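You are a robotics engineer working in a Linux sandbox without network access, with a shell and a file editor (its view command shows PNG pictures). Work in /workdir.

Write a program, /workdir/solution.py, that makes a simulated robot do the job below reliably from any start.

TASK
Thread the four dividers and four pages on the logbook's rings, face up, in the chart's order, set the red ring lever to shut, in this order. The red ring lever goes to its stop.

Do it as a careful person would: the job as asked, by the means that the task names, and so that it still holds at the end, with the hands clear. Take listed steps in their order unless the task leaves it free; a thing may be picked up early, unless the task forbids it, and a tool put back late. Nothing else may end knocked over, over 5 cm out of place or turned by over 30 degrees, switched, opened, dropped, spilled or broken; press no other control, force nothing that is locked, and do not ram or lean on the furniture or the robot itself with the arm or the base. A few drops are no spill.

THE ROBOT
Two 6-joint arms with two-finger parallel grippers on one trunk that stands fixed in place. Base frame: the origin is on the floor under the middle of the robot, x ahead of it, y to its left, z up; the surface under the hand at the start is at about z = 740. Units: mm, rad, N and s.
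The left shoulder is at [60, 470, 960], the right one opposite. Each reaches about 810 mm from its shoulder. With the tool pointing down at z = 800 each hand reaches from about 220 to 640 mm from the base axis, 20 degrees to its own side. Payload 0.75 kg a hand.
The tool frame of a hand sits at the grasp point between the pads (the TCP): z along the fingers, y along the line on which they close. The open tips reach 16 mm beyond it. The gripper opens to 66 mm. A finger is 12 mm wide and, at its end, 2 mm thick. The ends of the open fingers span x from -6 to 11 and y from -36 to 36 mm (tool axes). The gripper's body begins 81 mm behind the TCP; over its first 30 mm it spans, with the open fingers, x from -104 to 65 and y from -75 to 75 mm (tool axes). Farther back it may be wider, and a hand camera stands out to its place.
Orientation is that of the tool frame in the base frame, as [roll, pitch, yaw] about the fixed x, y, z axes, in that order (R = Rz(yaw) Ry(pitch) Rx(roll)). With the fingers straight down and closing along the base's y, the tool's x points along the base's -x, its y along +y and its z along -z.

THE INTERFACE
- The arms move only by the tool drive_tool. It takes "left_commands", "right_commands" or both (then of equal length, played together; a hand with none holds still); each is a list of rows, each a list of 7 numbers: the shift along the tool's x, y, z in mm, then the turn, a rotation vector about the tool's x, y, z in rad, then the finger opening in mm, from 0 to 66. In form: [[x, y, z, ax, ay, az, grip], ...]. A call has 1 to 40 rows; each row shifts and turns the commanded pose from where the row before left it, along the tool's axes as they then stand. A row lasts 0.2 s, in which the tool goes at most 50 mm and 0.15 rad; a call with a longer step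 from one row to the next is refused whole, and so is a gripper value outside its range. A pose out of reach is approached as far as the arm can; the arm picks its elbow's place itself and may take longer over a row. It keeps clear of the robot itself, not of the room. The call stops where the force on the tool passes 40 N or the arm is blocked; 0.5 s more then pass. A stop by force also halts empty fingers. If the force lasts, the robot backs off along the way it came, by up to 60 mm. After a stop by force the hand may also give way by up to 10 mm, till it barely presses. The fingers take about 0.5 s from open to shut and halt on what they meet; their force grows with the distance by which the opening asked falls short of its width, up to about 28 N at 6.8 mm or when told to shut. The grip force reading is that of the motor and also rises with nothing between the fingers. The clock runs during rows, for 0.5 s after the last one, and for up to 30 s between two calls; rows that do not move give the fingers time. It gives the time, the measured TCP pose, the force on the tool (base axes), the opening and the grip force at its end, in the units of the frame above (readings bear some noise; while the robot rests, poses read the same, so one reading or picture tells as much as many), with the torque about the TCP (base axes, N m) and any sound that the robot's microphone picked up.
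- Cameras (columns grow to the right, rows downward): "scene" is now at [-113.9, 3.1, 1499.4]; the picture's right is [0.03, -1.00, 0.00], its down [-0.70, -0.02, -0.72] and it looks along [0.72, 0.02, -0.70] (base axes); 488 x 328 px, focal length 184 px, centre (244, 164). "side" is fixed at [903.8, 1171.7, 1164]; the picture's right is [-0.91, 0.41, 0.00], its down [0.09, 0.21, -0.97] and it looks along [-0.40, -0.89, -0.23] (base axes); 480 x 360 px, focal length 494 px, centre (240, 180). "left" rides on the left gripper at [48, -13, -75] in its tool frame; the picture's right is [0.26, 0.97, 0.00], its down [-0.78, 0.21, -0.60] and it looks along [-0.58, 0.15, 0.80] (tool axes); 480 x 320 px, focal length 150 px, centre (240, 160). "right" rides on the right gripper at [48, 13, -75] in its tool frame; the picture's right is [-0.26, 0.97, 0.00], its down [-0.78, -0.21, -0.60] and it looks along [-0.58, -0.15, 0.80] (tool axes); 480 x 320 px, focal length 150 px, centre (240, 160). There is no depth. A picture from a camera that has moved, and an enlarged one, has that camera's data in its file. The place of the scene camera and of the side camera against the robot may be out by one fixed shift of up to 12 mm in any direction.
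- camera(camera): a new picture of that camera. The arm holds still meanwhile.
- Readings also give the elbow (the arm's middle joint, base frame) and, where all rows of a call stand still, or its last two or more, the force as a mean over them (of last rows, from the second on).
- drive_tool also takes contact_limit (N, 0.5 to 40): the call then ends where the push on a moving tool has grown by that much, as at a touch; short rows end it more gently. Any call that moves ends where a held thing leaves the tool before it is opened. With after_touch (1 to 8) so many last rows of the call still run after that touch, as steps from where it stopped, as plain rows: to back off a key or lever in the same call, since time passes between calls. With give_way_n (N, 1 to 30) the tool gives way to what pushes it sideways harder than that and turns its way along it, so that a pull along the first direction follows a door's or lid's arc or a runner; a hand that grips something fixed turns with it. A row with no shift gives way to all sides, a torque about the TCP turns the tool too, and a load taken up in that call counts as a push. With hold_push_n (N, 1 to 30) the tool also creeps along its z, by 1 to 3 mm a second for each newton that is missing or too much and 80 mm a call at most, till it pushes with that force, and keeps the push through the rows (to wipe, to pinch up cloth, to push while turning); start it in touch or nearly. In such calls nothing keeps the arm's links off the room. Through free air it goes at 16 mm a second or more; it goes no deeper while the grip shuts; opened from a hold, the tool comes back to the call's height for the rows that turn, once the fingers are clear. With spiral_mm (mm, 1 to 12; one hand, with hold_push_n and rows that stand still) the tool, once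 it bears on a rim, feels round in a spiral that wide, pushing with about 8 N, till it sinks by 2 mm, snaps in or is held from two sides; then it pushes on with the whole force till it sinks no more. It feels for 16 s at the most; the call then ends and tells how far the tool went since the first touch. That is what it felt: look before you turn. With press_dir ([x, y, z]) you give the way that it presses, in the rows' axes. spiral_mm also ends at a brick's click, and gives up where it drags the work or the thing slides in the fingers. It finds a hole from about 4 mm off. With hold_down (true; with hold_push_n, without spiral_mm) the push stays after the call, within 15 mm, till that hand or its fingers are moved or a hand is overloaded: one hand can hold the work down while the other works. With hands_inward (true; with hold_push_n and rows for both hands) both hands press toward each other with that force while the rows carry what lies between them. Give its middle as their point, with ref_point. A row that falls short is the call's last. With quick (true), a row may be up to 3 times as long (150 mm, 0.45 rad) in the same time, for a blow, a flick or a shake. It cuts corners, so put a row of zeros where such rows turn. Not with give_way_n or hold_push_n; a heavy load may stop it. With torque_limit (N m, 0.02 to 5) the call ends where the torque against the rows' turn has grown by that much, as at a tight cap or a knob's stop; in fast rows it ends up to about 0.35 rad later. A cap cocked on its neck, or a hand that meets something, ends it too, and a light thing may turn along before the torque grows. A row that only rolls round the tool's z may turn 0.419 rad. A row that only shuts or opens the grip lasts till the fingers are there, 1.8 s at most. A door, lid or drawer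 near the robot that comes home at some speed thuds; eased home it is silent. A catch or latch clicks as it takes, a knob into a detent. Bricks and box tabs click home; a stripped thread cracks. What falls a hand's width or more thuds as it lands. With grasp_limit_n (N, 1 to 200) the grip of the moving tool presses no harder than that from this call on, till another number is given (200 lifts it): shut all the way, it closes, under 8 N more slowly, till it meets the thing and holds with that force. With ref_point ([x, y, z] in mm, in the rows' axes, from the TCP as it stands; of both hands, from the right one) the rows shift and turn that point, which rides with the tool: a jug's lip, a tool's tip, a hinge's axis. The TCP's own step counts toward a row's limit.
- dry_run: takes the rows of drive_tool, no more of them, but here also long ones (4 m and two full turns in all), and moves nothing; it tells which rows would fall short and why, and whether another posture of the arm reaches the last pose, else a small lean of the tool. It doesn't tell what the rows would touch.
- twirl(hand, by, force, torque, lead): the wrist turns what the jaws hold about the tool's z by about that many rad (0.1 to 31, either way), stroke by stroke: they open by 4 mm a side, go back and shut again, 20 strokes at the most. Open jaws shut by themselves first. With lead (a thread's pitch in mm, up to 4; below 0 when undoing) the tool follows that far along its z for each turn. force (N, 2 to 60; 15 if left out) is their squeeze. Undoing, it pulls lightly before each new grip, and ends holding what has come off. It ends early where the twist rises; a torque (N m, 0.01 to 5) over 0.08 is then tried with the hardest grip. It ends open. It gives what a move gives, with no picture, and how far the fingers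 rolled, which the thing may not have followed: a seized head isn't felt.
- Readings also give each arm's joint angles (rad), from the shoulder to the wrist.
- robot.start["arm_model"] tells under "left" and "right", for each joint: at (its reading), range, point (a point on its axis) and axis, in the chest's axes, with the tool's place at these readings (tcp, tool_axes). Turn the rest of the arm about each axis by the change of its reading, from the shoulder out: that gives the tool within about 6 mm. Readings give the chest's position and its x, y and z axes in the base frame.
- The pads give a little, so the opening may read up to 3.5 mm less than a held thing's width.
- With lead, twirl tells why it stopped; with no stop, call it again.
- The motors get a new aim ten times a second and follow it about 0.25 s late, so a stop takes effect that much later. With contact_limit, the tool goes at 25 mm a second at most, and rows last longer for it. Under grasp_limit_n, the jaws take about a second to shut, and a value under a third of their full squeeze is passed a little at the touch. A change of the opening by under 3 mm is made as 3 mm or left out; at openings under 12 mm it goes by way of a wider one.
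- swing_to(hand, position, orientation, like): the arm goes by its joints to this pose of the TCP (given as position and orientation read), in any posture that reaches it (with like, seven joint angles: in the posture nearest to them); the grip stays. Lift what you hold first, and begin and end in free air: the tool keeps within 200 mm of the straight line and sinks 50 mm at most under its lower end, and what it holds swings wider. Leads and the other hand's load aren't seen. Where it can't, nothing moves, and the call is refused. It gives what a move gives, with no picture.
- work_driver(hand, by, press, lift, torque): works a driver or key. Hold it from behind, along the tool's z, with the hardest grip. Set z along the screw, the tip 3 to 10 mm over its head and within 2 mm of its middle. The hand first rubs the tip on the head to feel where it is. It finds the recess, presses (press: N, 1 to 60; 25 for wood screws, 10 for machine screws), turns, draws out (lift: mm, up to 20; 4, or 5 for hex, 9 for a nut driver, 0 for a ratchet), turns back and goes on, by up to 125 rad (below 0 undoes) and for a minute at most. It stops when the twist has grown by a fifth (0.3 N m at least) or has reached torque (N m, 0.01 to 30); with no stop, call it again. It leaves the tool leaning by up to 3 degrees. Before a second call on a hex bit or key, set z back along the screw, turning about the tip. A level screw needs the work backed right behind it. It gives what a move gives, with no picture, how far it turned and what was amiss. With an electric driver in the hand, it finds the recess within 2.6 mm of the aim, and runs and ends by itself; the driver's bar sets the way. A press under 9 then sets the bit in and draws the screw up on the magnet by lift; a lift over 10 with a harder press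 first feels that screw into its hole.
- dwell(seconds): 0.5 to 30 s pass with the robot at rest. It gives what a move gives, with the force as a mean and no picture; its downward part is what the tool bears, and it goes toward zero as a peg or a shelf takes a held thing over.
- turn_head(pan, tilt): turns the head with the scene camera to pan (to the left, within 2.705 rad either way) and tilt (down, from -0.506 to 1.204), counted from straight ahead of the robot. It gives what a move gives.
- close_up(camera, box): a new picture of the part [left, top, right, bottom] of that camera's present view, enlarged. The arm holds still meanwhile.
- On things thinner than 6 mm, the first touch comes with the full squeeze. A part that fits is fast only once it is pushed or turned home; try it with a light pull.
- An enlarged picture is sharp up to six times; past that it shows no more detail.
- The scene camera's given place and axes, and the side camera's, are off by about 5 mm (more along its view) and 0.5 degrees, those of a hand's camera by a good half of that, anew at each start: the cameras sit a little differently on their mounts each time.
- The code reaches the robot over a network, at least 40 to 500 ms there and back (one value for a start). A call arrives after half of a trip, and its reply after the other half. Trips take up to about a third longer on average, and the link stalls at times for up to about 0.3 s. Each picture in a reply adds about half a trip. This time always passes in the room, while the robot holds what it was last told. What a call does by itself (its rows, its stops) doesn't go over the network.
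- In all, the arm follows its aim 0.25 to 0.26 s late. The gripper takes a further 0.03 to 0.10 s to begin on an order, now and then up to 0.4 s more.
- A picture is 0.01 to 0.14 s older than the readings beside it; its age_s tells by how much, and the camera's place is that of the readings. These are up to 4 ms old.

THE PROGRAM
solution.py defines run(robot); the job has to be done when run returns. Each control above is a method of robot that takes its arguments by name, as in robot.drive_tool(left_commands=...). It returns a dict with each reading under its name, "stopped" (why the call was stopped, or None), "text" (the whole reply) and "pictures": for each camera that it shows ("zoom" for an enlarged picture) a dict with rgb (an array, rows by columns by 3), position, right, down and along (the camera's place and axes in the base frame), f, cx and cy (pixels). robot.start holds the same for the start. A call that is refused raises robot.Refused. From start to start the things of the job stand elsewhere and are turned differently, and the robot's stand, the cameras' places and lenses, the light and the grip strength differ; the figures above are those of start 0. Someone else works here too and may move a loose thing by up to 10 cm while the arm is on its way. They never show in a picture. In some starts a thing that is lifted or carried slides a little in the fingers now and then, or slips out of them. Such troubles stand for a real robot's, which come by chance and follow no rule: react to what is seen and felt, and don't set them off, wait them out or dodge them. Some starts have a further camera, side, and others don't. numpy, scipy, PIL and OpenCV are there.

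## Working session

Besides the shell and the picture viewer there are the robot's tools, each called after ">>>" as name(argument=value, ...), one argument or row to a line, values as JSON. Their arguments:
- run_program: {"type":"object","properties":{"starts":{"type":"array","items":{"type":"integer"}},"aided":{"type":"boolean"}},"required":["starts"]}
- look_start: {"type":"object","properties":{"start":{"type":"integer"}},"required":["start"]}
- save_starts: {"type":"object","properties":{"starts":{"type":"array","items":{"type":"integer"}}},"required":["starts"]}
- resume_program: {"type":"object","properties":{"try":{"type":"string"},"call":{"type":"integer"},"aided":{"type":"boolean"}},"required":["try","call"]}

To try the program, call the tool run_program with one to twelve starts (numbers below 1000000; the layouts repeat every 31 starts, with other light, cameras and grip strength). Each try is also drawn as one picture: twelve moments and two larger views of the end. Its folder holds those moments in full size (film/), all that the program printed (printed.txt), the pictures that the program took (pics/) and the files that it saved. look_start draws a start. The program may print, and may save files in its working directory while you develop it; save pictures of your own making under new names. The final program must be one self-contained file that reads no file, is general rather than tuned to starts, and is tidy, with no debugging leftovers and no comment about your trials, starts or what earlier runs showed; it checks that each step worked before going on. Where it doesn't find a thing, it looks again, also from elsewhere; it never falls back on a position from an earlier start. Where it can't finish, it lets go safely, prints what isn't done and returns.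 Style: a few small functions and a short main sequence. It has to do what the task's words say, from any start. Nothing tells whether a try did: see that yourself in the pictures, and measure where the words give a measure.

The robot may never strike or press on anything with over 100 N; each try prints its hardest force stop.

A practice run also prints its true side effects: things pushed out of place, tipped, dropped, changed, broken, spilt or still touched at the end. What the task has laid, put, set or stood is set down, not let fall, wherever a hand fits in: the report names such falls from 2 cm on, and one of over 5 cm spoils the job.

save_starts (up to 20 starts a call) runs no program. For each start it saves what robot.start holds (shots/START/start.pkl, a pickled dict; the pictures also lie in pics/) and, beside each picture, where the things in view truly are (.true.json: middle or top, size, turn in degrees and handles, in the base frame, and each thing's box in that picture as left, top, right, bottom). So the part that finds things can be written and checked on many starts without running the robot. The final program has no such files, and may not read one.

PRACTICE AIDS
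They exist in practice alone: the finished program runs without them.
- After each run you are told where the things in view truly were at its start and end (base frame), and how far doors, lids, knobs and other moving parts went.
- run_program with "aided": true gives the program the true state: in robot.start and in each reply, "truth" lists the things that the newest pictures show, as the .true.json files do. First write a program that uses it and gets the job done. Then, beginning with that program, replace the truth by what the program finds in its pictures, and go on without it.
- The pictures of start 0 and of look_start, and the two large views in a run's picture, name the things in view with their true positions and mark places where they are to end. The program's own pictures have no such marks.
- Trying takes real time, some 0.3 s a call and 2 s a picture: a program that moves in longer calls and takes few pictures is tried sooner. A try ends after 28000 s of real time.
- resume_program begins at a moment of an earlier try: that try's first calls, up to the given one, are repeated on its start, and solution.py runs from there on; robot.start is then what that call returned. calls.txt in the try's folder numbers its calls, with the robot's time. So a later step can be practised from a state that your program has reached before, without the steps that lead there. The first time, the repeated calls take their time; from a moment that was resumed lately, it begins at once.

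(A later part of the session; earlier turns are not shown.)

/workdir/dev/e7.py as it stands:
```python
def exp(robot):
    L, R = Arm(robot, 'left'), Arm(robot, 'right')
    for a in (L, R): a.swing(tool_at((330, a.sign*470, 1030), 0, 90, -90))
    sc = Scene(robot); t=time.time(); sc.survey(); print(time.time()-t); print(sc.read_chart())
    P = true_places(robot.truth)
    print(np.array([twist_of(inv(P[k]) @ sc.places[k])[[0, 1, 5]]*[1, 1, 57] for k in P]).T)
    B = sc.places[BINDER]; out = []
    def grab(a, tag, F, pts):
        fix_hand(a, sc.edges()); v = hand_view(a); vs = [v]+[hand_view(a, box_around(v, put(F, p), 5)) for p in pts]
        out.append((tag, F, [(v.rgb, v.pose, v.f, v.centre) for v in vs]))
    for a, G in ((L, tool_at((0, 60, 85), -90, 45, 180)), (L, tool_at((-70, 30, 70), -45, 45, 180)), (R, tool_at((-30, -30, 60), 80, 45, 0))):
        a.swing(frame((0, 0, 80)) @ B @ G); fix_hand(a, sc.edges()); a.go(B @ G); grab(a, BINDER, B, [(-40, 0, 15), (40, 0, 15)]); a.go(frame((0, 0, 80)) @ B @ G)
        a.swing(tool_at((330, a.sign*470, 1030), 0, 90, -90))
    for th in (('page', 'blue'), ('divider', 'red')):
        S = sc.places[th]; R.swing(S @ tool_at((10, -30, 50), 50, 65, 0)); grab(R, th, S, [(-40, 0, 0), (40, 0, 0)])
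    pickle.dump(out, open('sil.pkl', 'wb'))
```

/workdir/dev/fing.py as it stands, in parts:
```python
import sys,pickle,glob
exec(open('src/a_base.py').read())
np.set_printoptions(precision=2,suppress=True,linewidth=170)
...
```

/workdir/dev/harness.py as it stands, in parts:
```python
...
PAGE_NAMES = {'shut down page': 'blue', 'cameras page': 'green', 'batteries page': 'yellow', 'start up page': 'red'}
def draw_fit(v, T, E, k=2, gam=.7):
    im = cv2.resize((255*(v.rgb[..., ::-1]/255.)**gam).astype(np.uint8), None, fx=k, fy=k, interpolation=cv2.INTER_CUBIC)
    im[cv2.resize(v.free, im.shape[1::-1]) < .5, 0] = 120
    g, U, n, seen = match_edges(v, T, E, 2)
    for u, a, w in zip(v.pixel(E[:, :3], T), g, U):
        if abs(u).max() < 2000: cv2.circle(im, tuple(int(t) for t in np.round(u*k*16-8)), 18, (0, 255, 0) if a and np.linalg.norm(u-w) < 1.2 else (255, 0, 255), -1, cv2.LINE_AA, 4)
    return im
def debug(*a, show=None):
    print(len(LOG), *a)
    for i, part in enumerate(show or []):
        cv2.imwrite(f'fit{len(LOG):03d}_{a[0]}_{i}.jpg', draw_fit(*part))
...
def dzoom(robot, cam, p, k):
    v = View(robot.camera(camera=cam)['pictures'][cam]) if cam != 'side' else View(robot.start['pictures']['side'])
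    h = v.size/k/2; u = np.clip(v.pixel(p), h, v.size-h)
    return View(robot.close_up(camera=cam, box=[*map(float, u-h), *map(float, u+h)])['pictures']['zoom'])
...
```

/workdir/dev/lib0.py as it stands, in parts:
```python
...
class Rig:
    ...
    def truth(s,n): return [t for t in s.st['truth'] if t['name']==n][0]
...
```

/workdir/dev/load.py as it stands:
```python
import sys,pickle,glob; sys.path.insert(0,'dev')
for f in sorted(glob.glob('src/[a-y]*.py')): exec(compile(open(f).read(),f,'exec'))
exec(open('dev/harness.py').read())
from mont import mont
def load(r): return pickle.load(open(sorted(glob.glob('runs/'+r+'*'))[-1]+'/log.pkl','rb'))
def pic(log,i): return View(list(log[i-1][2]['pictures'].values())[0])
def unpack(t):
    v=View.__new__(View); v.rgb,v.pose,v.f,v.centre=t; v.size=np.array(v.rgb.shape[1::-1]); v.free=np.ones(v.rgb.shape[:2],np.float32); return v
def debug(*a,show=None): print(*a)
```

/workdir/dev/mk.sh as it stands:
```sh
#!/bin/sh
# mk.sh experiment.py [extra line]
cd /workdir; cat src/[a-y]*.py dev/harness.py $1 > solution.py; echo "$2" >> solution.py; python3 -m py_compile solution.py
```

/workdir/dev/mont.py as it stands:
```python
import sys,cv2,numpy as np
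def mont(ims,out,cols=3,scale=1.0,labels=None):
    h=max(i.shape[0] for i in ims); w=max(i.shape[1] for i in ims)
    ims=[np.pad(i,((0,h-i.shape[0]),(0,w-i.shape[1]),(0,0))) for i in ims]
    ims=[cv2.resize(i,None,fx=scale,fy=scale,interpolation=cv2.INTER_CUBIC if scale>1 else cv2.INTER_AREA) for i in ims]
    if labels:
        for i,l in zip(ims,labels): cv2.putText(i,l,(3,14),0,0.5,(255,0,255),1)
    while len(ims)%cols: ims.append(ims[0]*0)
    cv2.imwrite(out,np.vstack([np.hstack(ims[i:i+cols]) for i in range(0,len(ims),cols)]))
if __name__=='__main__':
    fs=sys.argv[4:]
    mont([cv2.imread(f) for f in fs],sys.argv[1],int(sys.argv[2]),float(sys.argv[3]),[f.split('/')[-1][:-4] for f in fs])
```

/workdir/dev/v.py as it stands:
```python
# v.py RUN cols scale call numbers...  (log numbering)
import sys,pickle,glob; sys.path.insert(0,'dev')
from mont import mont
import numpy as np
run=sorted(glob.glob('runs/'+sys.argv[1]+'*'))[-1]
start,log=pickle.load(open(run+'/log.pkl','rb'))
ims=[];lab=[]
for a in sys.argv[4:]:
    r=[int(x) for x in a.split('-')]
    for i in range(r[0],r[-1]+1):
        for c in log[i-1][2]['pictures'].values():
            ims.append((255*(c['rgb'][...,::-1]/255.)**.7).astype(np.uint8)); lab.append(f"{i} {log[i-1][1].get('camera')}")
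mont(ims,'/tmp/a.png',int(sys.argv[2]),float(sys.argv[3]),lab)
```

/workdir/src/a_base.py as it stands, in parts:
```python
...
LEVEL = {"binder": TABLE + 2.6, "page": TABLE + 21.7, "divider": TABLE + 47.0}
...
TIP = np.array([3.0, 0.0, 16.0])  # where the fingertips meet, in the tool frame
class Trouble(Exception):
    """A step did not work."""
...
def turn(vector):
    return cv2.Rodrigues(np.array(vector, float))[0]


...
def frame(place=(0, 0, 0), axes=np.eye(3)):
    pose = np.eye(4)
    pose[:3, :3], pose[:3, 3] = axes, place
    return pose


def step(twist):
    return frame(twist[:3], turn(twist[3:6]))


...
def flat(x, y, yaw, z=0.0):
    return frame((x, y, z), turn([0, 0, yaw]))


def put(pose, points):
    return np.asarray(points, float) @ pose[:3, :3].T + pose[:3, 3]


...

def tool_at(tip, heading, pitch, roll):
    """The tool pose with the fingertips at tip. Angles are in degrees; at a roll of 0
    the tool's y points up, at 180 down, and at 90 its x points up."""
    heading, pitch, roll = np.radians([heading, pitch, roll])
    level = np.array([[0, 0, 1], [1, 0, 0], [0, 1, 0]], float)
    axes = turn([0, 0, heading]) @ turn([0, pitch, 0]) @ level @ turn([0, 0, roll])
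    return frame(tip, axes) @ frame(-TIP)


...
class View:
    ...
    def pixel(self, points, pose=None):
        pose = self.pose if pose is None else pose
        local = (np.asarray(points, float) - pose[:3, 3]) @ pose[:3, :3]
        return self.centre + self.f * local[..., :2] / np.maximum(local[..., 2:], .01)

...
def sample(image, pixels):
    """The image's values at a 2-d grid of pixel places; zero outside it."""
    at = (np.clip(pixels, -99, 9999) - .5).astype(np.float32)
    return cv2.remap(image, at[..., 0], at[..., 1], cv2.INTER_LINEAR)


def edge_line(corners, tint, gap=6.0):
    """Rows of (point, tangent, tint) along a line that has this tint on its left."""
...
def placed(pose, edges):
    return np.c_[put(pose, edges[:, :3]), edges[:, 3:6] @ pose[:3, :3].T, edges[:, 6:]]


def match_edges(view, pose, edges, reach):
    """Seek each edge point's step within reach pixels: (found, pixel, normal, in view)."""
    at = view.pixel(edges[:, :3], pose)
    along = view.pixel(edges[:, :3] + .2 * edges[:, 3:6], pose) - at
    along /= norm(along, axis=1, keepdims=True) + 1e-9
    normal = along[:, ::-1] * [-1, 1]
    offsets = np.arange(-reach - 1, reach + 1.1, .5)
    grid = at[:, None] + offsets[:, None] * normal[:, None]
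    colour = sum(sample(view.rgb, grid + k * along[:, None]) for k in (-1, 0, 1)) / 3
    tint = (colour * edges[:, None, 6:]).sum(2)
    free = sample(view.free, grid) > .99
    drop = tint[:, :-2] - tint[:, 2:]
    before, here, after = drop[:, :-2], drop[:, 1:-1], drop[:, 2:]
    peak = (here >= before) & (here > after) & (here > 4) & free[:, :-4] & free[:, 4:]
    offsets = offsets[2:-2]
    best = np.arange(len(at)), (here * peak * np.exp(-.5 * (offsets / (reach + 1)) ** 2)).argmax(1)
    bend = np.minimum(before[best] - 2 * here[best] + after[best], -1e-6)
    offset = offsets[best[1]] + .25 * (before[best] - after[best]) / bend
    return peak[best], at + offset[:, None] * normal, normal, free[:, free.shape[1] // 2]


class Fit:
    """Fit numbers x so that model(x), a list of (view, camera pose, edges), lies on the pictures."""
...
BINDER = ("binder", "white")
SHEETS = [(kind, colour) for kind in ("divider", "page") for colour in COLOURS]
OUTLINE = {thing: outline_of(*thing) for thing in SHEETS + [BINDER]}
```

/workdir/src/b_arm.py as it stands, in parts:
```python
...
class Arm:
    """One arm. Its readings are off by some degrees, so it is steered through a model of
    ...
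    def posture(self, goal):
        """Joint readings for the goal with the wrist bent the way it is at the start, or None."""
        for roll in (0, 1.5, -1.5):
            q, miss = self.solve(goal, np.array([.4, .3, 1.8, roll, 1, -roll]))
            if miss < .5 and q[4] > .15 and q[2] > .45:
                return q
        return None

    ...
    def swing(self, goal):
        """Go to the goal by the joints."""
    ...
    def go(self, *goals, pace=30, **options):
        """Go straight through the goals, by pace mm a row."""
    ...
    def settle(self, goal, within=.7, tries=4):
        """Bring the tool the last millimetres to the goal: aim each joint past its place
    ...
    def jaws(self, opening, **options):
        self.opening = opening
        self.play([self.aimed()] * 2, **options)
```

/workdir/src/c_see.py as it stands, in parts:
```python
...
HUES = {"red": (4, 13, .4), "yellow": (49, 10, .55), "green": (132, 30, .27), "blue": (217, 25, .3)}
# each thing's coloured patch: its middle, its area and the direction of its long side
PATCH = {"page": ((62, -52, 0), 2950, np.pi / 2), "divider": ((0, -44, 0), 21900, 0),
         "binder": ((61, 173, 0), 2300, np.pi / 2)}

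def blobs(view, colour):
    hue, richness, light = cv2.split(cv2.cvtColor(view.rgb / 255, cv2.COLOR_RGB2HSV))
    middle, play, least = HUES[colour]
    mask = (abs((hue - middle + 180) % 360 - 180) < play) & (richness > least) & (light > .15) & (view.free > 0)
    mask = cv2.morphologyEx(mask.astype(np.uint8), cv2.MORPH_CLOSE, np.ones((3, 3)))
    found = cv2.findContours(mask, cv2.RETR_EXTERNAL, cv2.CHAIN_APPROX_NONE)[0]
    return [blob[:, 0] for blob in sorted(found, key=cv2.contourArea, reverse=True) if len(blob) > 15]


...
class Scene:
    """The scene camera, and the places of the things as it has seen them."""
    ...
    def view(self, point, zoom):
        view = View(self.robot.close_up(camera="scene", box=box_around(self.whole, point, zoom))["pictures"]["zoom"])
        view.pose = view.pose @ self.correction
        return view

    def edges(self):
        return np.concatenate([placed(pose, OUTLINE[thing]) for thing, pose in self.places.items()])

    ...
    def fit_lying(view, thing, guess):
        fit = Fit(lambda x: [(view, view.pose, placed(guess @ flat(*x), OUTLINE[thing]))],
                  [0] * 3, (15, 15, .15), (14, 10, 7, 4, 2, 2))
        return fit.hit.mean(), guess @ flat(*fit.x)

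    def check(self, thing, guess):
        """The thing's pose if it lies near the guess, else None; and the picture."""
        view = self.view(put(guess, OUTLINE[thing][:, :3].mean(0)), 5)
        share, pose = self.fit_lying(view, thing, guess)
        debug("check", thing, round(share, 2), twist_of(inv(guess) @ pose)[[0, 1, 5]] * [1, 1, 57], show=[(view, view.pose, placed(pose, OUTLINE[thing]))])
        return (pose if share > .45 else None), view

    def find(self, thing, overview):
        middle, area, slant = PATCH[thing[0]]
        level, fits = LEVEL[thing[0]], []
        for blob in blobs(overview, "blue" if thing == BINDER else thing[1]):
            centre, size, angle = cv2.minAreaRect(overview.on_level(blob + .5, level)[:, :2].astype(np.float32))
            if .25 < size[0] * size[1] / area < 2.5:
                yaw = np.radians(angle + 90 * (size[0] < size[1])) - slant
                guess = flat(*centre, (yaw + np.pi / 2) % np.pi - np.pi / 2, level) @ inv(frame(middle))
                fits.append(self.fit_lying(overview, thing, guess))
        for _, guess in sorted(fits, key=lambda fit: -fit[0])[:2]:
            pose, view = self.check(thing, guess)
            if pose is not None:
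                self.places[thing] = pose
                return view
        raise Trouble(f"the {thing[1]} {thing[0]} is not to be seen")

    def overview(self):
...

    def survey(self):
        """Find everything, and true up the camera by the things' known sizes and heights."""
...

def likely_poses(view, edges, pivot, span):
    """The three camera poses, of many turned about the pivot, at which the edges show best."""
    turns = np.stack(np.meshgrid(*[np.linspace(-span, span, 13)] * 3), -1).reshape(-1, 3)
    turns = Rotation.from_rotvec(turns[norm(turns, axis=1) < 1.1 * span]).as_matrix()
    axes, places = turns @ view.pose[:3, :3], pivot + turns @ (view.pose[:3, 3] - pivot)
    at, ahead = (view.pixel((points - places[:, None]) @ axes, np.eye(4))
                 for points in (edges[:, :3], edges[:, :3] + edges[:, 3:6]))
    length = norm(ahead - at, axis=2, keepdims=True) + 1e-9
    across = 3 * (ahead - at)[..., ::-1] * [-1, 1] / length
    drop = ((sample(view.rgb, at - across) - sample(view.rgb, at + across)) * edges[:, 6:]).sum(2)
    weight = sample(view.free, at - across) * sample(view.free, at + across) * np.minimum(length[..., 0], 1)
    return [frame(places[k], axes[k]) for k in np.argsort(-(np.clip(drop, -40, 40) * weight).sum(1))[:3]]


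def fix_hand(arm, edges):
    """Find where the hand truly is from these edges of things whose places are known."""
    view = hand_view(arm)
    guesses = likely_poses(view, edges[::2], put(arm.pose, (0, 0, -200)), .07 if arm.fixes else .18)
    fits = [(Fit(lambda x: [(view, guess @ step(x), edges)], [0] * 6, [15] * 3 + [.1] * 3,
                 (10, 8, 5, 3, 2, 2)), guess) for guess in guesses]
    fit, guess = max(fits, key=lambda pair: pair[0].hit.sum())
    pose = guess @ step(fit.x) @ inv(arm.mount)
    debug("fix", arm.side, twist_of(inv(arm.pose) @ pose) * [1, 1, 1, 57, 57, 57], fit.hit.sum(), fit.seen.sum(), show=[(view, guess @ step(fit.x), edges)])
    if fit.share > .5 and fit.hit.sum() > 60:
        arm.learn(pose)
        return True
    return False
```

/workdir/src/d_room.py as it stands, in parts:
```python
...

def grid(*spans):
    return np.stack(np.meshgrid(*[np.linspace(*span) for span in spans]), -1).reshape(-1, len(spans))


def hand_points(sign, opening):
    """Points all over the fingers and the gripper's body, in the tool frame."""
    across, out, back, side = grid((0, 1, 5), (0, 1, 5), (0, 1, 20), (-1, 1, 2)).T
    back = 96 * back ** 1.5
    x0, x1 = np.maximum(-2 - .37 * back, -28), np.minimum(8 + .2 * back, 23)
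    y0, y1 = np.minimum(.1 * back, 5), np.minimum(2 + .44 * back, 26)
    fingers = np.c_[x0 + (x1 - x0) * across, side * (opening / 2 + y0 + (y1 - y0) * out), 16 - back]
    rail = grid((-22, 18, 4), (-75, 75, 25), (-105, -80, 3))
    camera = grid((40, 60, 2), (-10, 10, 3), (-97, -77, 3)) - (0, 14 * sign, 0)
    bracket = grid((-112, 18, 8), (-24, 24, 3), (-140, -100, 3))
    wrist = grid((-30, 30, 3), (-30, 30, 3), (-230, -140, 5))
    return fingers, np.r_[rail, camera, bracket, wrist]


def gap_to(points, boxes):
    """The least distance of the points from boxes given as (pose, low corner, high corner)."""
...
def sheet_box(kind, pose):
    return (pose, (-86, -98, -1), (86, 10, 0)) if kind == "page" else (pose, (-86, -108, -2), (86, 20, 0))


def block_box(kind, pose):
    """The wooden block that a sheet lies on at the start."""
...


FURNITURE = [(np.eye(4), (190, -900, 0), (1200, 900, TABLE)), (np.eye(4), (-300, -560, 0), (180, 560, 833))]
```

```bash
cd /workdir && python3 - <<'E'
s=open('src/c_see.py').read()
a=s.index("# each thing's coloured patch"); b=s.index("def blobs")
s=s[:a]+"\n\n"+s[b:]
a=s.index("        middle, area, slant = PATCH"); b=s.index("            pose, view = self.check(thing, guess)")
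s=s[:a]+'''        guesses = np.tile(flat(0, 0, 0, LEVEL[thing[0]]), (41 * 101 * 13, 1, 1))
        spots = grid((220, 700, 41), (-600, 600, 101), (-.6, .6, 13))
        guesses[:, :2, 3], guesses[:, :3, :3] = spots[:, :2], Rotation.from_rotvec(spots * (0, 0, 1)).as_matrix()
        ranks = ranked(overview, inv(guesses) @ overview.pose, OUTLINE[thing][::4])
        fits = [self.fit_lying(overview, thing, guess) for guess in guesses[ranks[:6]]]
        for _, guess in sorted(fits, key=lambda fit: -fit[0])[:2]:
'''+s[b:]
a=s.index("def likely_poses"); b=s.index("def fix_hand")
s=s[:a]+s[b:]
s=s.replace('''    guesses = likely_poses(view, edges[::2], put(arm.pose, (0, 0, -200)), .07 if arm.fixes else .18)
''','''    span, wrist = .07 if arm.fixes else .16, frame(put(arm.pose, (0, 0, -200)))
    guesses = wrist @ [frame(axes=turn(way)) for way in grid(*[(-span, span, 11)] * 3)] @ inv(wrist) @ view.pose
    guesses = guesses[ranked(view, guesses, edges[::2])[:3]]
''')
s=s.replace("return fit.hit.mean(), guess @ flat(*fit.x)",'''tints = np.unique(OUTLINE[thing][:, 6:], axis=0, return_inverse=True)[1].ravel()
        return (np.bincount(tints, fit.hit) / np.bincount(tints)).min(), guess @ flat(*fit.x)''')
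open('src/c_see.py','w').write(s)
s=open('src/d_room.py').read()
a=s.index("def grid"); b=s.index("def hand_points"); g=s[a:b]; open('src/d_room.py','w').write(s[:a]+s[b:])
s=open('src/a_base.py').read()
s=s.replace("def tool_at(",g+"def tool_at(")
s=s.replace("def match_edges(",'''def ranked(view, poses, edges):
    """The indices of these camera poses, those at which the edges show best first."""
    scores = []
    for some in np.array_split(poses, len(poses) // 2000 + 1):
        at, ahead = (view.pixel((points - some[:, None, :3, 3]) @ some[:, :3, :3], np.eye(4))
                     for points in (edges[:, :3], edges[:, :3] + edges[:, 3:6]))
        length = norm(ahead - at, axis=2, keepdims=True) + 1e-9
        across = 3 * (ahead - at)[..., ::-1] * [-1, 1] / length
        drop = ((sample(view.rgb, at - across) - sample(view.rgb, at + across)) * edges[:, 6:]).sum(2)
        free = sample(view.free, at - across) * sample(view.free, at + across)
        scores.append((np.clip(drop, -40, 40) * free * np.minimum(length[..., 0], .2)).sum(1))
    return np.argsort(-np.concatenate(scores))


def match_edges(''')
open('src/a_base.py','w').write(s)
E
dev/mk.sh dev/e7.py
```

```text
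(no output)
```

>>> run_program(
  starts=[2],
  aided=true,
)

```text
start 2: the program ran to its end; ended at 38 s after 26 calls; force stops 0; side effects: none; picture: runs/012_start2/film.png
truly, at the start (base frame, mm): blue divider middle [564.0, 279.0, 786.0], turned -93.0 degrees; shut down page middle [380.0, -254.0, 762.0], its own corners [[294.0, -204.0, 761.0], [294.0, -312.0, 762.0], [465.0, -312.0, 762.0], [465.0, -204.0, 762.0]], 100% lying open; green divider middle [549.0, -412.0, 786.0], turned -92.0 degrees; cameras page middle [380.0, 436.0, 762.0], its own corners [[295.0, 486.0, 761.0], [295.0, 378.0, 761.0], [466.0, 378.0, 762.0], [466.0, 486.0, 762.0]], 100% lying open; yellow divider middle [566.0, 442.0, 786.0], turned -94.0 degrees; batteries page middle [380.0, -388.0, 762.0], its own corners [[294.0, -338.0, 761.0], [294.0, -446.0, 761.0], [465.0, -446.0, 762.0], [465.0, -338.0, 762.0]], 100% lying open; red divider middle [560.0, -251.0, 786.0], turned -90.0 degrees; start up page middle [380.0, 302.0, 762.0], its own corners [[295.0, 352.0, 761.0], [295.0, 244.0, 761.0], [466.0, 244.0, 762.0], [466.0, 352.0, 762.0]], 100% lying open; logbook binder middle [459.0, -68.0, 756.0], turned -94.0 degrees; red ring lever middle [377.0, 1.0, 751.0], turned to 45.0 degrees (shut 0.0, open 45.0); logbook front cover middle [472.0, 137.0, 741.0], turned to -0.0 degrees (shut 90.0, open 0.0); logbook ring bow middle [464.0, 9.0, 774.0], turned to 45.0 degrees (shut 0.0, open 45.0); logbook spine middle [466.0, 35.0, 741.0], turned to -0.0 degrees (shut 90.0, open 0.0)
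truly, at the end (base frame, mm): blue divider middle [564.0, 279.0, 786.0], turned -93.0 degrees; shut down page middle [380.0, -254.0, 762.0], its own corners [[294.0, -204.0, 761.0], [294.0, -312.0, 762.0], [465.0, -312.0, 762.0], [465.0, -204.0, 762.0]], 100% lying open; green divider middle [549.0, -412.0, 786.0], turned -92.0 degrees; cameras page middle [380.0, 436.0, 762.0], its own corners [[295.0, 486.0, 761.0], [295.0, 378.0, 761.0], [466.0, 378.0, 762.0], [466.0, 486.0, 762.0]], 100% lying open; yellow divider middle [566.0, 442.0, 786.0], turned -94.0 degrees; batteries page middle [380.0, -388.0, 762.0], its own corners [[294.0, -338.0, 761.0], [294.0, -446.0, 761.0], [465.0, -446.0, 762.0], [465.0, -338.0, 762.0]], 100% lying open; red divider middle [560.0, -251.0, 786.0], turned -90.0 degrees; start up page middle [380.0, 302.0, 762.0], its own corners [[295.0, 352.0, 761.0], [295.0, 244.0, 761.0], [466.0, 244.0, 762.0], [466.0, 352.0, 762.0]], 100% lying open; logbook binder middle [459.0, -68.0, 756.0], turned -94.0 degrees; red ring lever middle [377.0, 1.0, 751.0], turned to 45.0 degrees (shut 0.0, open 45.0); logbook ring bow middle [464.0, 9.0, 774.0], turned to 45.0 degrees (shut 0.0, open 45.0); logbook spine middle [466.0, 35.0, 741.0], turned to -0.0 degrees (shut 90.0, open 0.0); logbook front cover middle [472.0, 137.0, 741.0], turned to -0.0 degrees (shut 90.0, open 0.0); filing chart middle [805.0, 75.0, 873.0], turned -92.0 degrees
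truly, parts that move: red ring lever turns from 0 (shut) to 45 (open) degrees: 45 at the start, 45 to 45 on the way, 45 at the end; logbook front cover turns from 90 (shut) to 0 (open) degrees: -0 at the start, -0 to -0 on the way, -0 at the end; logbook ring bow turns from 0 (shut) to 45 (open) degrees: 45 at the start, 45 to 45 on the way, 45 at the end; logbook spine turns from 90 (shut) to 0 (open) degrees: -0 at the start, -0 to -0 on the way, -0 at the end
6 check ('divider', 'red') 0.93 [ 0.4 -0.2  0. ]
7 check ('divider', 'yellow') 0.93 [ 0.3 -0.1  0. ]
8 check ('divider', 'green') 0.93 [0.5 0.  0. ]
9 check ('divider', 'blue') 0.93 [ 0.3 -0.1  0.1]
10 check ('page', 'red') 1.0 [0.2 0.  0. ]
11 check ('page', 'yellow') 0.95 [ 0.1 -0.1  0.1]
12 check ('page', 'green') 0.99 [-0.   0.1  0.1]
13 check ('page', 'blue') 1.0 [-0.2  0.1  0.1]
14 check ('binder', 'white') 0.91 [0.2 0.  0. ]
14 survey [ 0.3 -3.6 -4.4 -0.2 -0.   0. ] 0.9703389830508474
10.924465417861938
[('divider', 'blue'), ('page', 'blue'), ('divider', 'green'), ('page', 'green'), ('divider', 'yellow'), ('page', 'yellow'), ('divider', 'red'), ('page', 'red')]
[[ 1.1  1.6 -0.5  1.9  1.9  1.1 -0.1  1.7  2.2]
 [-4.7 -4.2 -3.1 -4.4 -5.3 -4.1 -4.4 -4.4 -4.2]
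 [ 0.  -0.2  0.1 -0.1 -0.  -0.2 -0.1 -0.1  0.3]]
17 fix left [-2.9 -3.4 -1.2  0.4  1.5  0.8] 473 486
19 fix left [ 0.1  2.3 -1.1 -0.2 -0.2 -0.1] 387 404
26 fix left [ 1.5  1.8  1.6 -0.1  0.3 -0.1] 347 369
Traceback (most recent call last):
  File "solution.py", line 587, in run
    try: exp(robot)
         ~~~^^^^^^^
  File "solution.py", line 601, in exp
    a.swing(frame((0, 0, 80)) @ B @ G); fix_hand(a, sc.edges()); a.go(B @ G); grab(a, BINDER, B, [(-40, 0, 15), (40, 0, 15)]); a.go(frame((0, 0, 80)) @ B @ G)
                                                                 ~~~~^^^^^^^
  File "solution.py", line 353, in go
    raise Trouble(f"a way is out of the {self.side} arm's reach")
<run_path>.Trouble: a way is out of the left arm's reach
```

```bash
cd /workdir && sed -i 's/tool_at((-70, 30, 70), -45, 45, 180)/tool_at((-40, 10, 70), -70, 65, 180)/' dev/e7.py && dev/mk.sh dev/e7.py
```

```text
(no output)
```

>>> run_program(
  starts=[2],
  aided=true,
)

```text
start 2: the program ran to its end; ended at 72 s after 52 calls; force stops 0; side effects: none; picture: runs/013_start2/film.png
truly, at the start (base frame, mm): blue divider middle [564.0, 279.0, 786.0], turned -93.0 degrees; shut down page middle [380.0, -254.0, 762.0], its own corners [[294.0, -204.0, 761.0], [294.0, -312.0, 762.0], [465.0, -312.0, 762.0], [465.0, -204.0, 762.0]], 100% lying open; green divider middle [549.0, -412.0, 786.0], turned -92.0 degrees; cameras page middle [380.0, 436.0, 762.0], its own corners [[295.0, 486.0, 761.0], [295.0, 378.0, 761.0], [466.0, 378.0, 762.0], [466.0, 486.0, 762.0]], 100% lying open; yellow divider middle [566.0, 442.0, 786.0], turned -94.0 degrees; batteries page middle [380.0, -388.0, 762.0], its own corners [[294.0, -338.0, 761.0], [294.0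, -446.0, 761.0], [465.0, -446.0, 762.0], [465.0, -338.0, 762.0]], 100% lying open; red divider middle [560.0, -251.0, 786.0], turned -90.0 degrees; start up page middle [380.0, 302.0, 762.0], its own corners [[295.0, 352.0, 761.0], [295.0, 244.0, 761.0], [466.0, 244.0, 762.0], [466.0, 352.0, 762.0]], 100% lying open; logbook binder middle [459.0, -68.0, 756.0], turned -94.0 degrees; red ring lever middle [377.0, 1.0, 751.0], turned to 45.0 degrees (shut 0.0, open 45.0); logbook front cover middle [472.0, 137.0, 741.0], turned to -0.0 degrees (shut 90.0, open 0.0); logbook ring bow middle [464.0, 9.0, 774.0], turned to 45.0 degrees (shut 0.0, open 45.0); logbook spine middle [466.0, 35.0, 741.0], turned to -0.0 degrees (shut 90.0, open 0.0)
truly, at the end (base frame, mm): blue divider middle [564.0, 279.0, 786.0], turned -93.0 degrees; shut down page middle [380.0, -254.0, 762.0], its own corners [[294.0, -204.0, 761.0], [294.0, -312.0, 762.0], [465.0, -312.0, 762.0], [465.0, -204.0, 762.0]], 100% lying open; green divider middle [549.0, -412.0, 786.0], turned -92.0 degrees; cameras page middle [380.0, 436.0, 762.0], its own corners [[295.0, 486.0, 761.0], [295.0, 378.0, 761.0], [466.0, 378.0, 762.0], [466.0, 486.0, 762.0]], 100% lying open; yellow divider middle [566.0, 442.0, 786.0], turned -94.0 degrees; batteries page middle [380.0, -388.0, 762.0], its own corners [[294.0, -338.0, 761.0], [294.0, -446.0, 761.0], [465.0, -446.0, 762.0], [465.0, -338.0, 762.0]], 100% lying open; red divider middle [560.0, -251.0, 786.0], turned -90.0 degrees; start up page middle [380.0, 302.0, 762.0], its own corners [[295.0, 352.0, 761.0], [295.0, 244.0, 761.0], [466.0, 244.0, 762.0], [466.0, 352.0, 762.0]], 100% lying open; logbook binder middle [459.0, -68.0, 756.0], turned -94.0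 degrees; red ring lever middle [377.0, 1.0, 751.0], turned to 45.0 degrees (shut 0.0, open 45.0); logbook ring bow middle [464.0, 9.0, 774.0], turned to 45.0 degrees (shut 0.0, open 45.0); logbook spine middle [466.0, 35.0, 741.0], turned to -0.0 degrees (shut 90.0, open 0.0); box file middle [805.0, -500.0, 920.0], turned -90.0 degrees; filing chart middle [805.0, 75.0, 873.0], turned -92.0 degrees; logbook front cover middle [472.0, 137.0, 741.0], turned to -0.0 degrees (shut 90.0, open 0.0)
truly, parts that move: red ring lever turns from 0 (shut) to 45 (open) degrees: 45 at the start, 45 to 45 on the way, 45 at the end; logbook front cover turns from 90 (shut) to 0 (open) degrees: -0 at the start, -0 to -0 on the way, -0 at the end; logbook ring bow turns from 0 (shut) to 45 (open) degrees: 45 at the start, 45 to 45 on the way, 45 at the end; logbook spine turns from 90 (shut) to 0 (open) degrees: -0 at the start, -0 to -0 on the way, -0 at the end
6 check ('divider', 'red') 0.94 [-0.2 -0.1  0. ]
7 check ('divider', 'yellow') 0.93 [0.2 0.1 0. ]
8 check ('divider', 'green') 0.93 [0.5 0.1 0.1]
9 check ('divider', 'blue') 0.93 [0.1 0.1 0. ]
10 check ('page', 'red') 0.98 [-0.4  0.1  0.1]
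11 check ('page', 'yellow') 0.95 [-0.3 -0.1  0. ]
12 check ('page', 'green') 0.98 [-0.5  0.3 -0.1]
13 check ('page', 'blue') 1.0 [-0.2  0.2  0.1]
14 check ('binder', 'white') 0.91 [-0.   0.1 -0. ]
14 survey [ 0.2 -3.6 -4.4 -0.2 -0.   0. ] 0.9661016949152542
10.470170974731445
[('divider', 'blue'), ('page', 'blue'), ('divider', 'green'), ('page', 'green'), ('divider', 'yellow'), ('page', 'yellow'), ('divider', 'red'), ('page', 'red')]
[[ 0.9  1.3 -0.7  1.8  1.7  0.9 -0.4  1.4  2. ]
 [-4.8 -4.3 -3.2 -4.5 -5.5 -4.2 -4.5 -4.5 -4.3]
 [-0.  -0.2  0.1 -0.2 -0.  -0.2 -0.1 -0.1  0.3]]
17 fix left [-2.7 -2.9 -1.   0.4  1.5  0.8] 471 488
19 fix left [ 0.3  2.8 -0.3 -0.2 -0.  -0.2] 384 403
26 fix left [ 0.6 -0.5  0.  -0.   0.2  0.1] 364 386
28 fix left [-0.7  1.   0.7 -0.   0.   0.1] 257 281
35 fix right [-4.9 -2.9 -4.7 -0.7 -1.   1.1] 434 456
37 fix right [ 0.7 -2.3  0.1  0.1  0.2 -0.4] 319 347
44 fix right [1.  0.1 0.3 0.2 0.  0.2] 267 287
49 fix right [ 1.   0.  -1.6 -0.2 -0.2 -0.5] 104 152
```

```bash
cd /workdir && python3 - <<'E'
exec(open('dev/load.py').read())
np.set_printoptions(precision=2)
O=pickle.load(open(glob.glob('runs/013*')[0]+'/sil.pkl','rb')); ims=[]
def circ(x,y,r,t): a=np.linspace(0,-2*np.pi,25); return edge_line(np.c_[x+r*np.cos(a),y+r*np.sin(a)],t)
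for tag,F,vs in O:
    for k,t in zip((-40,40),vs[1:]):
        v=unpack(t)
        if tag==BINDER:
            E=np.r_[OUTLINE[tag],edge_line([(k,0,0),(k,0,31)],'dark',3)]; ims.append(draw_fit(v,v.pose,placed(F,E),1))
        else:
            tint='white' if tag[0]=='page' else tag[1]
            f0=Fit(lambda x:[(u,u.pose,placed(F@step(x),OUTLINE[tag])) for u in map(unpack,vs)],[0]*6,[3]*3+[.02]*3)
            m=lambda x:[(v,v.pose,placed(F@step(f0.x),circ(*x,tint)))]
            f=Fit(m,[k,0,3.5],[3,3,2]); print(tag,f0.x,f.x,f.share); ims.append(draw_fit(*m(f.x)[0],1))
mont(ims,'/tmp/a.png',4)
E
```

```text
('page', 'blue') [-0.2   0.26  0.48  0.   -0.02 -0.  ] [-39.65  -0.04   4.  ] 1.0
('page', 'blue') [-0.2   0.26  0.48  0.   -0.02 -0.  ] [40.53 -0.01  3.95] 1.0
('divider', 'red') [-0.57 -0.13 -0.23  0.   -0.01  0.  ] [-40.05   0.01   3.64] 1.0
('divider', 'red') [-0.57 -0.13 -0.23  0.   -0.01  0.  ] [39.91  0.01  3.63] 1.0
```

View /tmp/a.png

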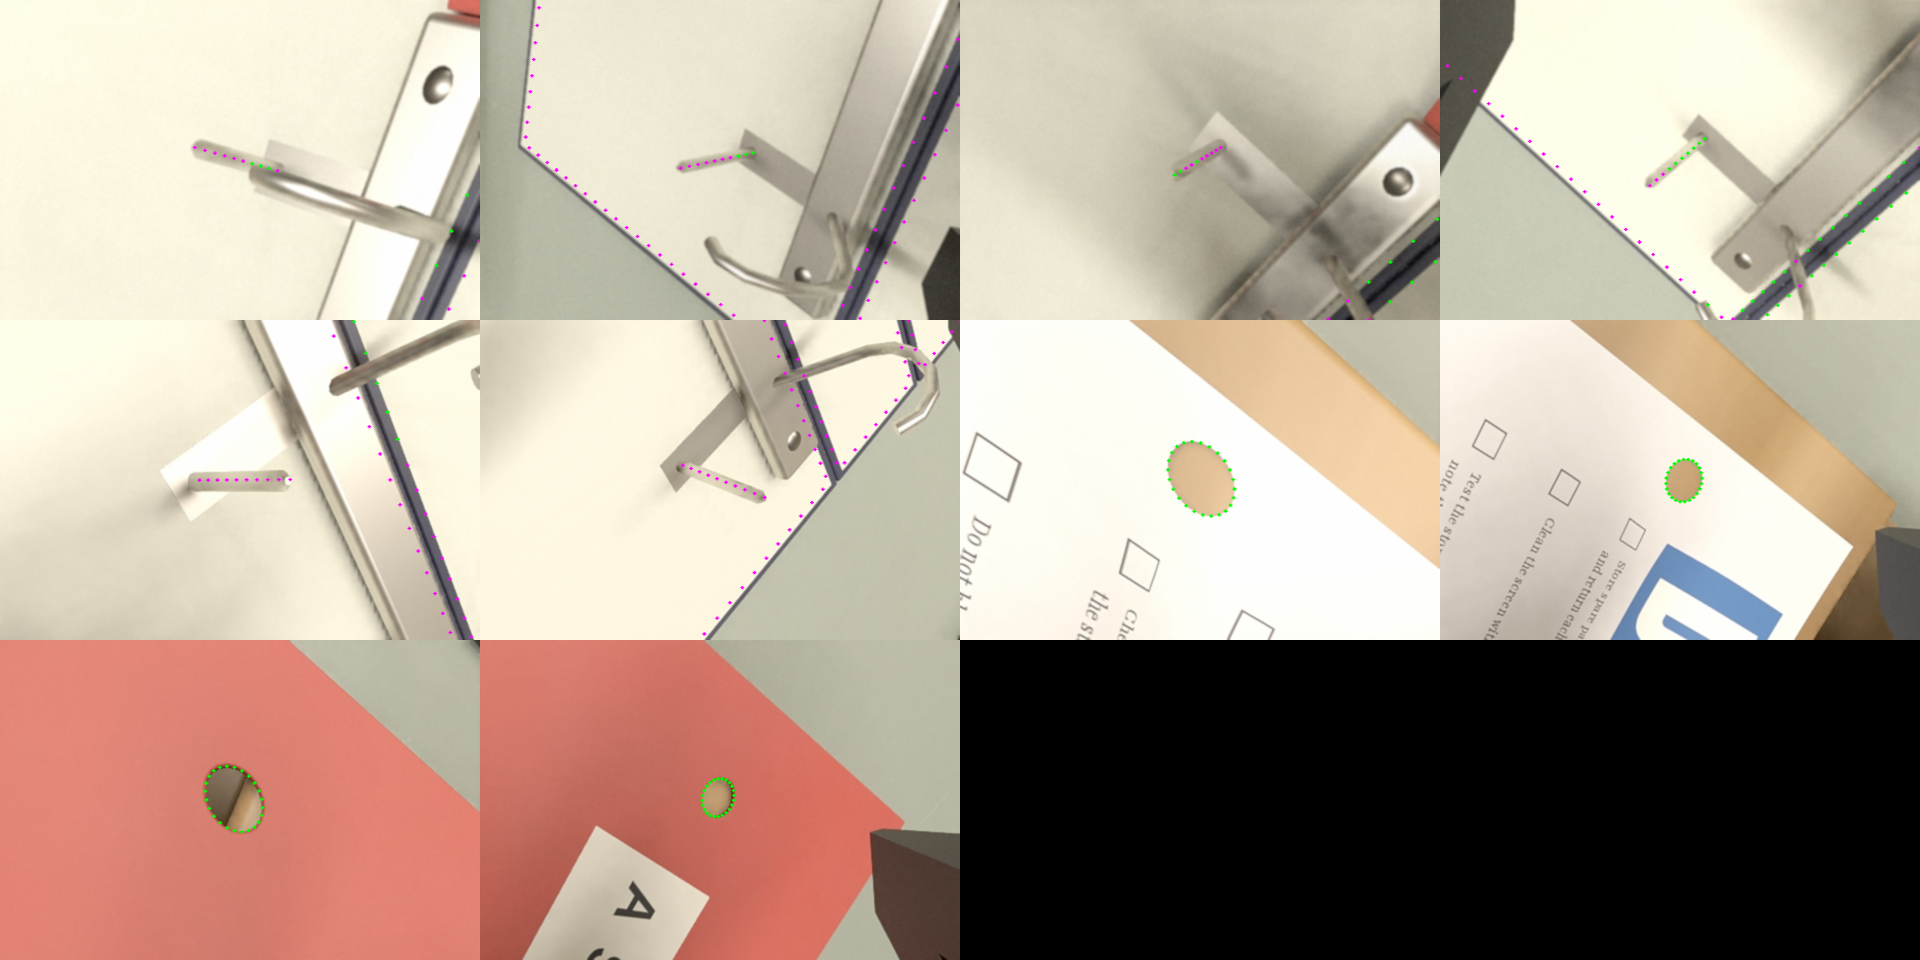

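```bash
cd /workdir && cat > src/e_job.py <<'E'

# ---------------------------------------------------------------- the job

LEFT_EDGE = {"page": 10, "divider": 20}
HANGING = frame((360, 24, 935), turn([0, np.pi / 2, 0]))  # hung upright, even a page stays flat


def raised(pose, height):
    return frame((0, 0, height)) @ pose


def backed(pose, distance):
    return pose @ frame((0, 0, -distance))


def side_grip(arm, kind, x, depth, z=0, heading=90, pitch=0, roll=0):
    """A grip on the edge of a sheet that faces this arm, in the sheet's frame."""
    if arm.side == "left":
        return tool_at((x, LEFT_EDGE[kind] - depth, z), -heading, pitch, 180 - roll)
    return tool_at((x, depth - 98, z), heading, pitch, roll)


def park(arm):
    arm.opening = 66
    arm.swing(tool_at((330, 470 * arm.sign, 1030), 0, 90, -90))


class Job:
    def __init__(self, robot):
        self.robot, self.left, self.right = robot, Arm(robot, "left"), Arm(robot, "right")
        park(self.left)
        park(self.right)
        self.scene = Scene(robot)
        self.scene.survey()
        self.places = self.scene.places
        self.blocks = [block_box(thing[0], self.places[thing]) for thing in SHEETS]

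    def fix(self, arm):
        return fix_hand(arm, self.scene.edges())

    def obstacles(self, but=None):
        lying = [sheet_box(thing[0], self.places[thing]) for thing in SHEETS if thing in self.places and thing != but]
        return FURNITURE + self.blocks + lying

    def choose_grip(self, arm, thing):
        """The pinch on the sheet's overhanging corner that leaves most room, and its opening."""
        kind, sheet = thing[0], self.places[thing]
        corner = put(sheet @ side_grip(arm, kind, -85.5, 0), TIP)
        others = [box for box in self.obstacles(thing) if gap_to([corner], [box]) < 200]
        shapes = {opening: hand_points(arm.sign, opening) for opening in (26, 34, 42)}
        choices = []
        for sink, heading, pitch, roll, opening in grid((0, 6, 3), (30, 90, 7), (36, 68, 5), (-15, 30, 4), (26, 42, 3)):
            grip = sheet @ side_grip(arm, kind, -73.5, 12, -1 - sink, heading, pitch, roll)
            fingers, body = (put(grip, points) for points in shapes[opening])
            room = min(7, gap_to(fingers, [sheet_box(kind, sheet)]) + 2)
            if room > 0:
                room = min(room, gap_to(fingers, others), gap_to(body, others) - 7)
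                depth = (put(grip, TIP) - corner) @ grip[:3, 2]
                choices.append((room + .5 * min(depth, 13) + 5 * abs(grip[2, 1]), grip, opening, (sink, heading, pitch, roll, opening, room, depth)))
        for _, grip, opening, info in sorted(choices, key=lambda choice: -choice[0]):
            if all(arm.posture(pose) is not None for pose in (grip, raised(backed(grip, 30), 70))):
                debug("grip", thing, np.array(info))
                return grip, opening
        raise Trouble("there is no room to take hold of it")

    def pick(self, thing):
        """Lift the sheet by a corner. Gives the arm, and the sheet's pose in its tool frame."""
        sheet = self.places[thing]
        arm = self.left if sheet[1, 3] > 0 else self.right
        grip, opening = self.choose_grip(arm, thing)
        arm.swing(raised(backed(grip, 30), 70))
        self.fix(arm)
        arm.opening = opening
        arm.go(raised(backed(grip, 30), 8))
        self.fix(arm)
        arm.settle(backed(grip, 22), 1.5, 2)
        arm.go(backed(grip, 4), pace=8)
        arm.settle(grip, 1.2, 3)
        snap(self, thing)
        arm.jaws(0)
        snap(self, thing)
        del self.places[thing]
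        flap = Rotation.align_vectors([-arm.sign * grip[:3, 1]], [sheet[:3, 2]])[0].as_matrix()
        pinch = frame(put(grip, TIP))
        held = inv(grip) @ pinch @ frame(axes=flap) @ inv(pinch) @ sheet
        arm.go(raised(grip, 40), frame((40, -30 * arm.sign, 1000 - sheet[2, 3])) @ grip, pace=20)
        return arm, held

    def hand_over(self, thing, giver, held):
        """Pass the sheet to the other hand; the right one takes the middle of its edge."""
        taker = self.right if giver is self.left else self.left
        x = 0 if taker is self.right else -60
        grip = side_grip(taker, thing[0], x, 20)
        taker.opening = 56
        giver.swing(HANGING @ inv(held))
        taker.swing(backed(HANGING @ grip, 55))
        self.fix(giver)
        self.fix(taker)
        snap(self, thing, giver.pose @ held)
        sheet = giver.pose @ held
        taker.go(sheet @ grip, pace=15)
        taker.settle(sheet @ grip, 2, 2)
        taker.jaws(0)
        snap(self, thing)
        held = inv(taker.pose) @ sheet
        giver.jaws(50)
        giver.go(backed(giver.pose, 60))
        return taker, held
E
cat >> dev/harness.py <<'E'
def tname(th): return {v: k for k, v in PAGE_NAMES.items()}[th[1]] if th[0] == 'page' else th[1]+' divider'
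SNAP = True
def snap(job, th, S=None):
    if not SNAP: return
    r = job.robot; t = r.truth[tname(th)]; p = np.array(t['centre'])
    v = job.scene.view(p, 4.5)
    if 'side' in r.start['pictures']: dzoom(r, 'side', p, 3.5)
    t = r.truth[tname(th)]
    debug('snap', th, np.array(t.get('own_corners', t['centre'])).astype(int).tolist(), t.get('yaw'), t.get('tilt'), 'w', job.left.width, job.right.width, show=None if S is None else [(v, v.pose, placed(S, OUTLINE[th]))])
E
sed -i 's/(pose, (-86, -108, -2), (86, 20, 0))/(pose, (-86, -98, -2), (86, 20, 0))/' src/d_room.py
sed -i 's/        debug("check"/        0 and debug("check"/' src/c_see.py
cat > dev/e8.py <<'E'
def exp(robot):
    j = Job(robot); th = THING(robot)
    arm, held = j.pick(th); snap(j, th)
    arm, held = j.hand_over(th, arm, held)
    if arm is j.left: arm, held = j.hand_over(th, arm, held)
    B = j.places[BINDER]
    j.left.swing(B @ tool_at((0, 110, 110), -90, 45, 180))
    j.right.swing(B @ tool_at((0, -70, 170), 90, 20, 0)); j.fix(j.right)
    for pitch in (10, 20, 30):
        j.right.go(B @ tool_at((0, -70, 120), 90, pitch, 0)); snap(j, th); j.fix(j.left)
        t = robot.truth[tname(th)]
        if 'own_corners' in t: print(put(inv(j.right.pose @ held), t['own_corners']))
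E
dev/mk.sh dev/e8.py "THING=lambda r:('page','blue')"
```

```text
(no output)
```

>>> run_program(
  starts=[1],
  aided=true,
)

```text
start 1: the program ran to its end; ended at 80 s after 74 calls; force stops 0; side effects: log page is still touched; picture: runs/014_start1/film.png
truly, at the start (base frame, mm): blue divider middle [564.0, 289.0, 786.0], turned -91.0 degrees; shut down page middle [380.0, -254.0, 762.0], its own corners [[294.0, -204.0, 761.0], [294.0, -312.0, 762.0], [465.0, -312.0, 762.0], [465.0, -204.0, 762.0]], 100% lying open; green divider middle [547.0, -414.0, 786.0], turned -90.0 degrees; cameras page middle [380.0, 436.0, 762.0], its own corners [[295.0, 486.0, 761.0], [295.0, 378.0, 761.0], [466.0, 378.0, 762.0], [466.0, 486.0, 762.0]], 100% lying open; yellow divider middle [547.0, 438.0, 786.0], turned -87.0 degrees; batteries page middle [380.0, -388.0, 762.0], its own corners [[294.0, -338.0, 761.0], [294.0, -446.0, 761.0], [465.0, -446.0, 762.0], [465.0, -338.0, 762.0]], 100% lying open; red divider middle [568.0, -250.0, 786.0], turned -90.0 degrees; start up page middle [380.0, 302.0, 762.0], its own corners [[295.0, 352.0, 761.0], [295.0, 244.0, 761.0], [466.0, 244.0, 762.0], [466.0, 352.0, 762.0]], 100% lying open; logbook binder middle [458.0, -73.0, 756.0], turned -97.0 degrees; red ring lever middle [380.0, 1.0, 751.0], turned to 45.0 degrees (shut 0.0, open 45.0); logbook ring bow middle [467.0, 4.0, 774.0], turned to 45.0 degrees (shut 0.0, open 45.0); logbook spine middle [470.0, 30.0, 741.0], turned to -0.0 degrees (shut 90.0, open 0.0); logbook front cover middle [482.0, 131.0, 741.0], turned to -0.0 degrees (shut 90.0, open 0.0)
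truly, at the end (base frame, mm): blue divider middle [564.0, 289.0, 786.0], turned -91.0 degrees; shut down page middle [458.0, -86.0, 820.0], its own corners [[376.0, -45.0, 782.0], [369.0, -117.0, 862.0], [537.0, -141.0, 854.0], [546.0, -60.0, 784.0]], 81% lying open; green divider middle [547.0, -414.0, 786.0], turned -90.0 degrees; cameras page middle [380.0, 436.0, 762.0], its own corners [[295.0, 486.0, 761.0], [295.0, 378.0, 761.0], [466.0, 378.0, 762.0], [466.0, 486.0, 762.0]], 100% lying open; yellow divider middle [547.0, 438.0, 786.0], turned -87.0 degrees; batteries page middle [380.0, -388.0, 762.0], its own corners [[294.0, -338.0, 761.0], [294.0, -446.0, 761.0], [465.0, -446.0, 762.0], [465.0, -338.0, 762.0]], 100% lying open; red divider middle [568.0, -250.0, 786.0], turned -90.0 degrees; start up page middle [380.0, 302.0, 762.0], its own corners [[295.0, 352.0, 761.0], [295.0, 244.0, 761.0], [466.0, 244.0, 762.0], [466.0, 352.0, 762.0]], 100% lying open; logbook binder middle [458.0, -73.0, 756.0], turned -97.0 degrees; red ring lever middle [380.0, 1.0, 751.0], turned to 45.0 degrees (shut 0.0, open 45.0); logbook ring bow middle [467.0, 4.0, 774.0], turned to 45.0 degrees (shut 0.0, open 45.0); logbook spine middle [470.0, 30.0, 741.0], turned to -0.0 degrees (shut 90.0, open 0.0); logbook front cover middle [482.0, 131.0, 741.0], turned to -0.0 degrees (shut 90.0, open 0.0); filing chart middle [783.0, 136.0, 873.0], turned -91.0 degrees
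truly, parts that move: red ring lever turns from 0 (shut) to 45 (open) degrees: 45 at the start, 45 to 45 on the way, 45 at the end; logbook ring bow turns from 0 (shut) to 45 (open) degrees: 45 at the start, 45 to 45 on the way, 45 at the end; logbook spine turns from 90 (shut) to 0 (open) degrees: -0 at the start, -0 to -0 on the way, -0 at the end; logbook front cover turns from 90 (shut) to 0 (open) degrees: -0 at the start, -0 to -0 on the way, -0 at the end
14 survey [-0.3 -5.2 -8.8 -0.1  0.1 -0.1] 0.9643765903307888
14 grip ('page', 'blue') [ 0.  40.  44.   0.  34.   6.3 12.9]
16 fix right [10.  -6.4  3.2  1.9  2.  -5.4] 296 315
18 fix right [ 3.4  1.9  1.3 -0.7  1.2  0.7] 198 204
26 snap ('page', 'blue') [[294, -204, 761], [294, -312, 762], [465, -312, 762], [465, -204, 762]] None None w 66.1 33.9
29 snap ('page', 'blue') [[276, -210, 741], [301, -307, 772], [464, -269, 762], [436, -165, 761]] None None w 66.1 1.2
32 snap ('page', 'blue') [[325, -181, 955], [341, -275, 1006], [409, -344, 871], [380, -258, 813]] None None w 66.1 1.2
35 fix right [ 7.3 -0.4  0.7 -0.6  0.4  0.1] 370 392
36 fix left [-3.2 -6.1  1.9  0.2 -1.2  2.5] 241 271
38 snap ('page', 'blue') [[347, 42, 1021], [352, -66, 1023], [365, -68, 852], [354, 39, 850]] None None w 56.0 1.2
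43 snap ('page', 'blue') [[350, 42, 1022], [352, -65, 1023], [368, -67, 853], [355, 40, 851]] None None w 1.4 1.2
48 fix left [-33.5 -31.1   1.5  -3.2   2.5   0.6] 65 251
49 fix right [-3.   0.6 -0.9  0.  -0.  -0.1] 359 458
51 snap ('page', 'blue') [[350, 41, 1022], [343, -67, 1025], [341, -71, 854], [353, 36, 851]] None None w 1.4 55.7
57 snap ('page', 'blue') [[350, 41, 1021], [354, -66, 1024], [354, -72, 853], [359, 36, 850]] None None w 1.4 1.7
62 fix right [ 1.   3.1 -0.7  0.1  0.1 -0.4] 404 451
65 snap ('page', 'blue') [[384, -20, 825], [372, -115, 875], [541, -138, 871], [554, -40, 831]] None None w 49.6 1.7
66 fix left [ 1.  -1.7  1.4  0.4  0.8  0.9] 203 408
[[-85.    9.6 -28.4]
 [-86.  -93.4   4.3]
 [ 84.5 -96.4  -1. ]
 [ 86.2   7.9 -23.3]]
69 snap ('page', 'blue') [[379, -33, 794], [370, -118, 860], [538, -142, 852], [549, -51, 796]] None None w 49.6 1.7
70 fix left [-0.5 -5.6  2.5 -1.3  1.3  1. ] 172 353
[[-85.1   8.9 -30.3]
 [-86.1 -94.2   3.7]
 [ 83.8 -96.7  -0.9]
 [ 85.7   8.1 -21.5]]
73 snap ('page', 'blue') [[376, -45, 782], [369, -117, 862], [537, -141, 854], [546, -61, 784]] None None w 49.6 1.7
74 fix left [ 1.3 -1.6  1.9  0.3  0.6  1.2] 172 363
[[-84.6   9.1 -29.3]
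 [-86.2 -93.7   3.2]
 [ 83.7 -96.6  -0.3]
 [ 85.8   9.  -19.5]]
```

```bash
cd /workdir && python3 dev/v.py 014 4 .9 25-26 28-29 35-38 42-43 48-51 56-57 68-70 72
```

```text
(no output)
```

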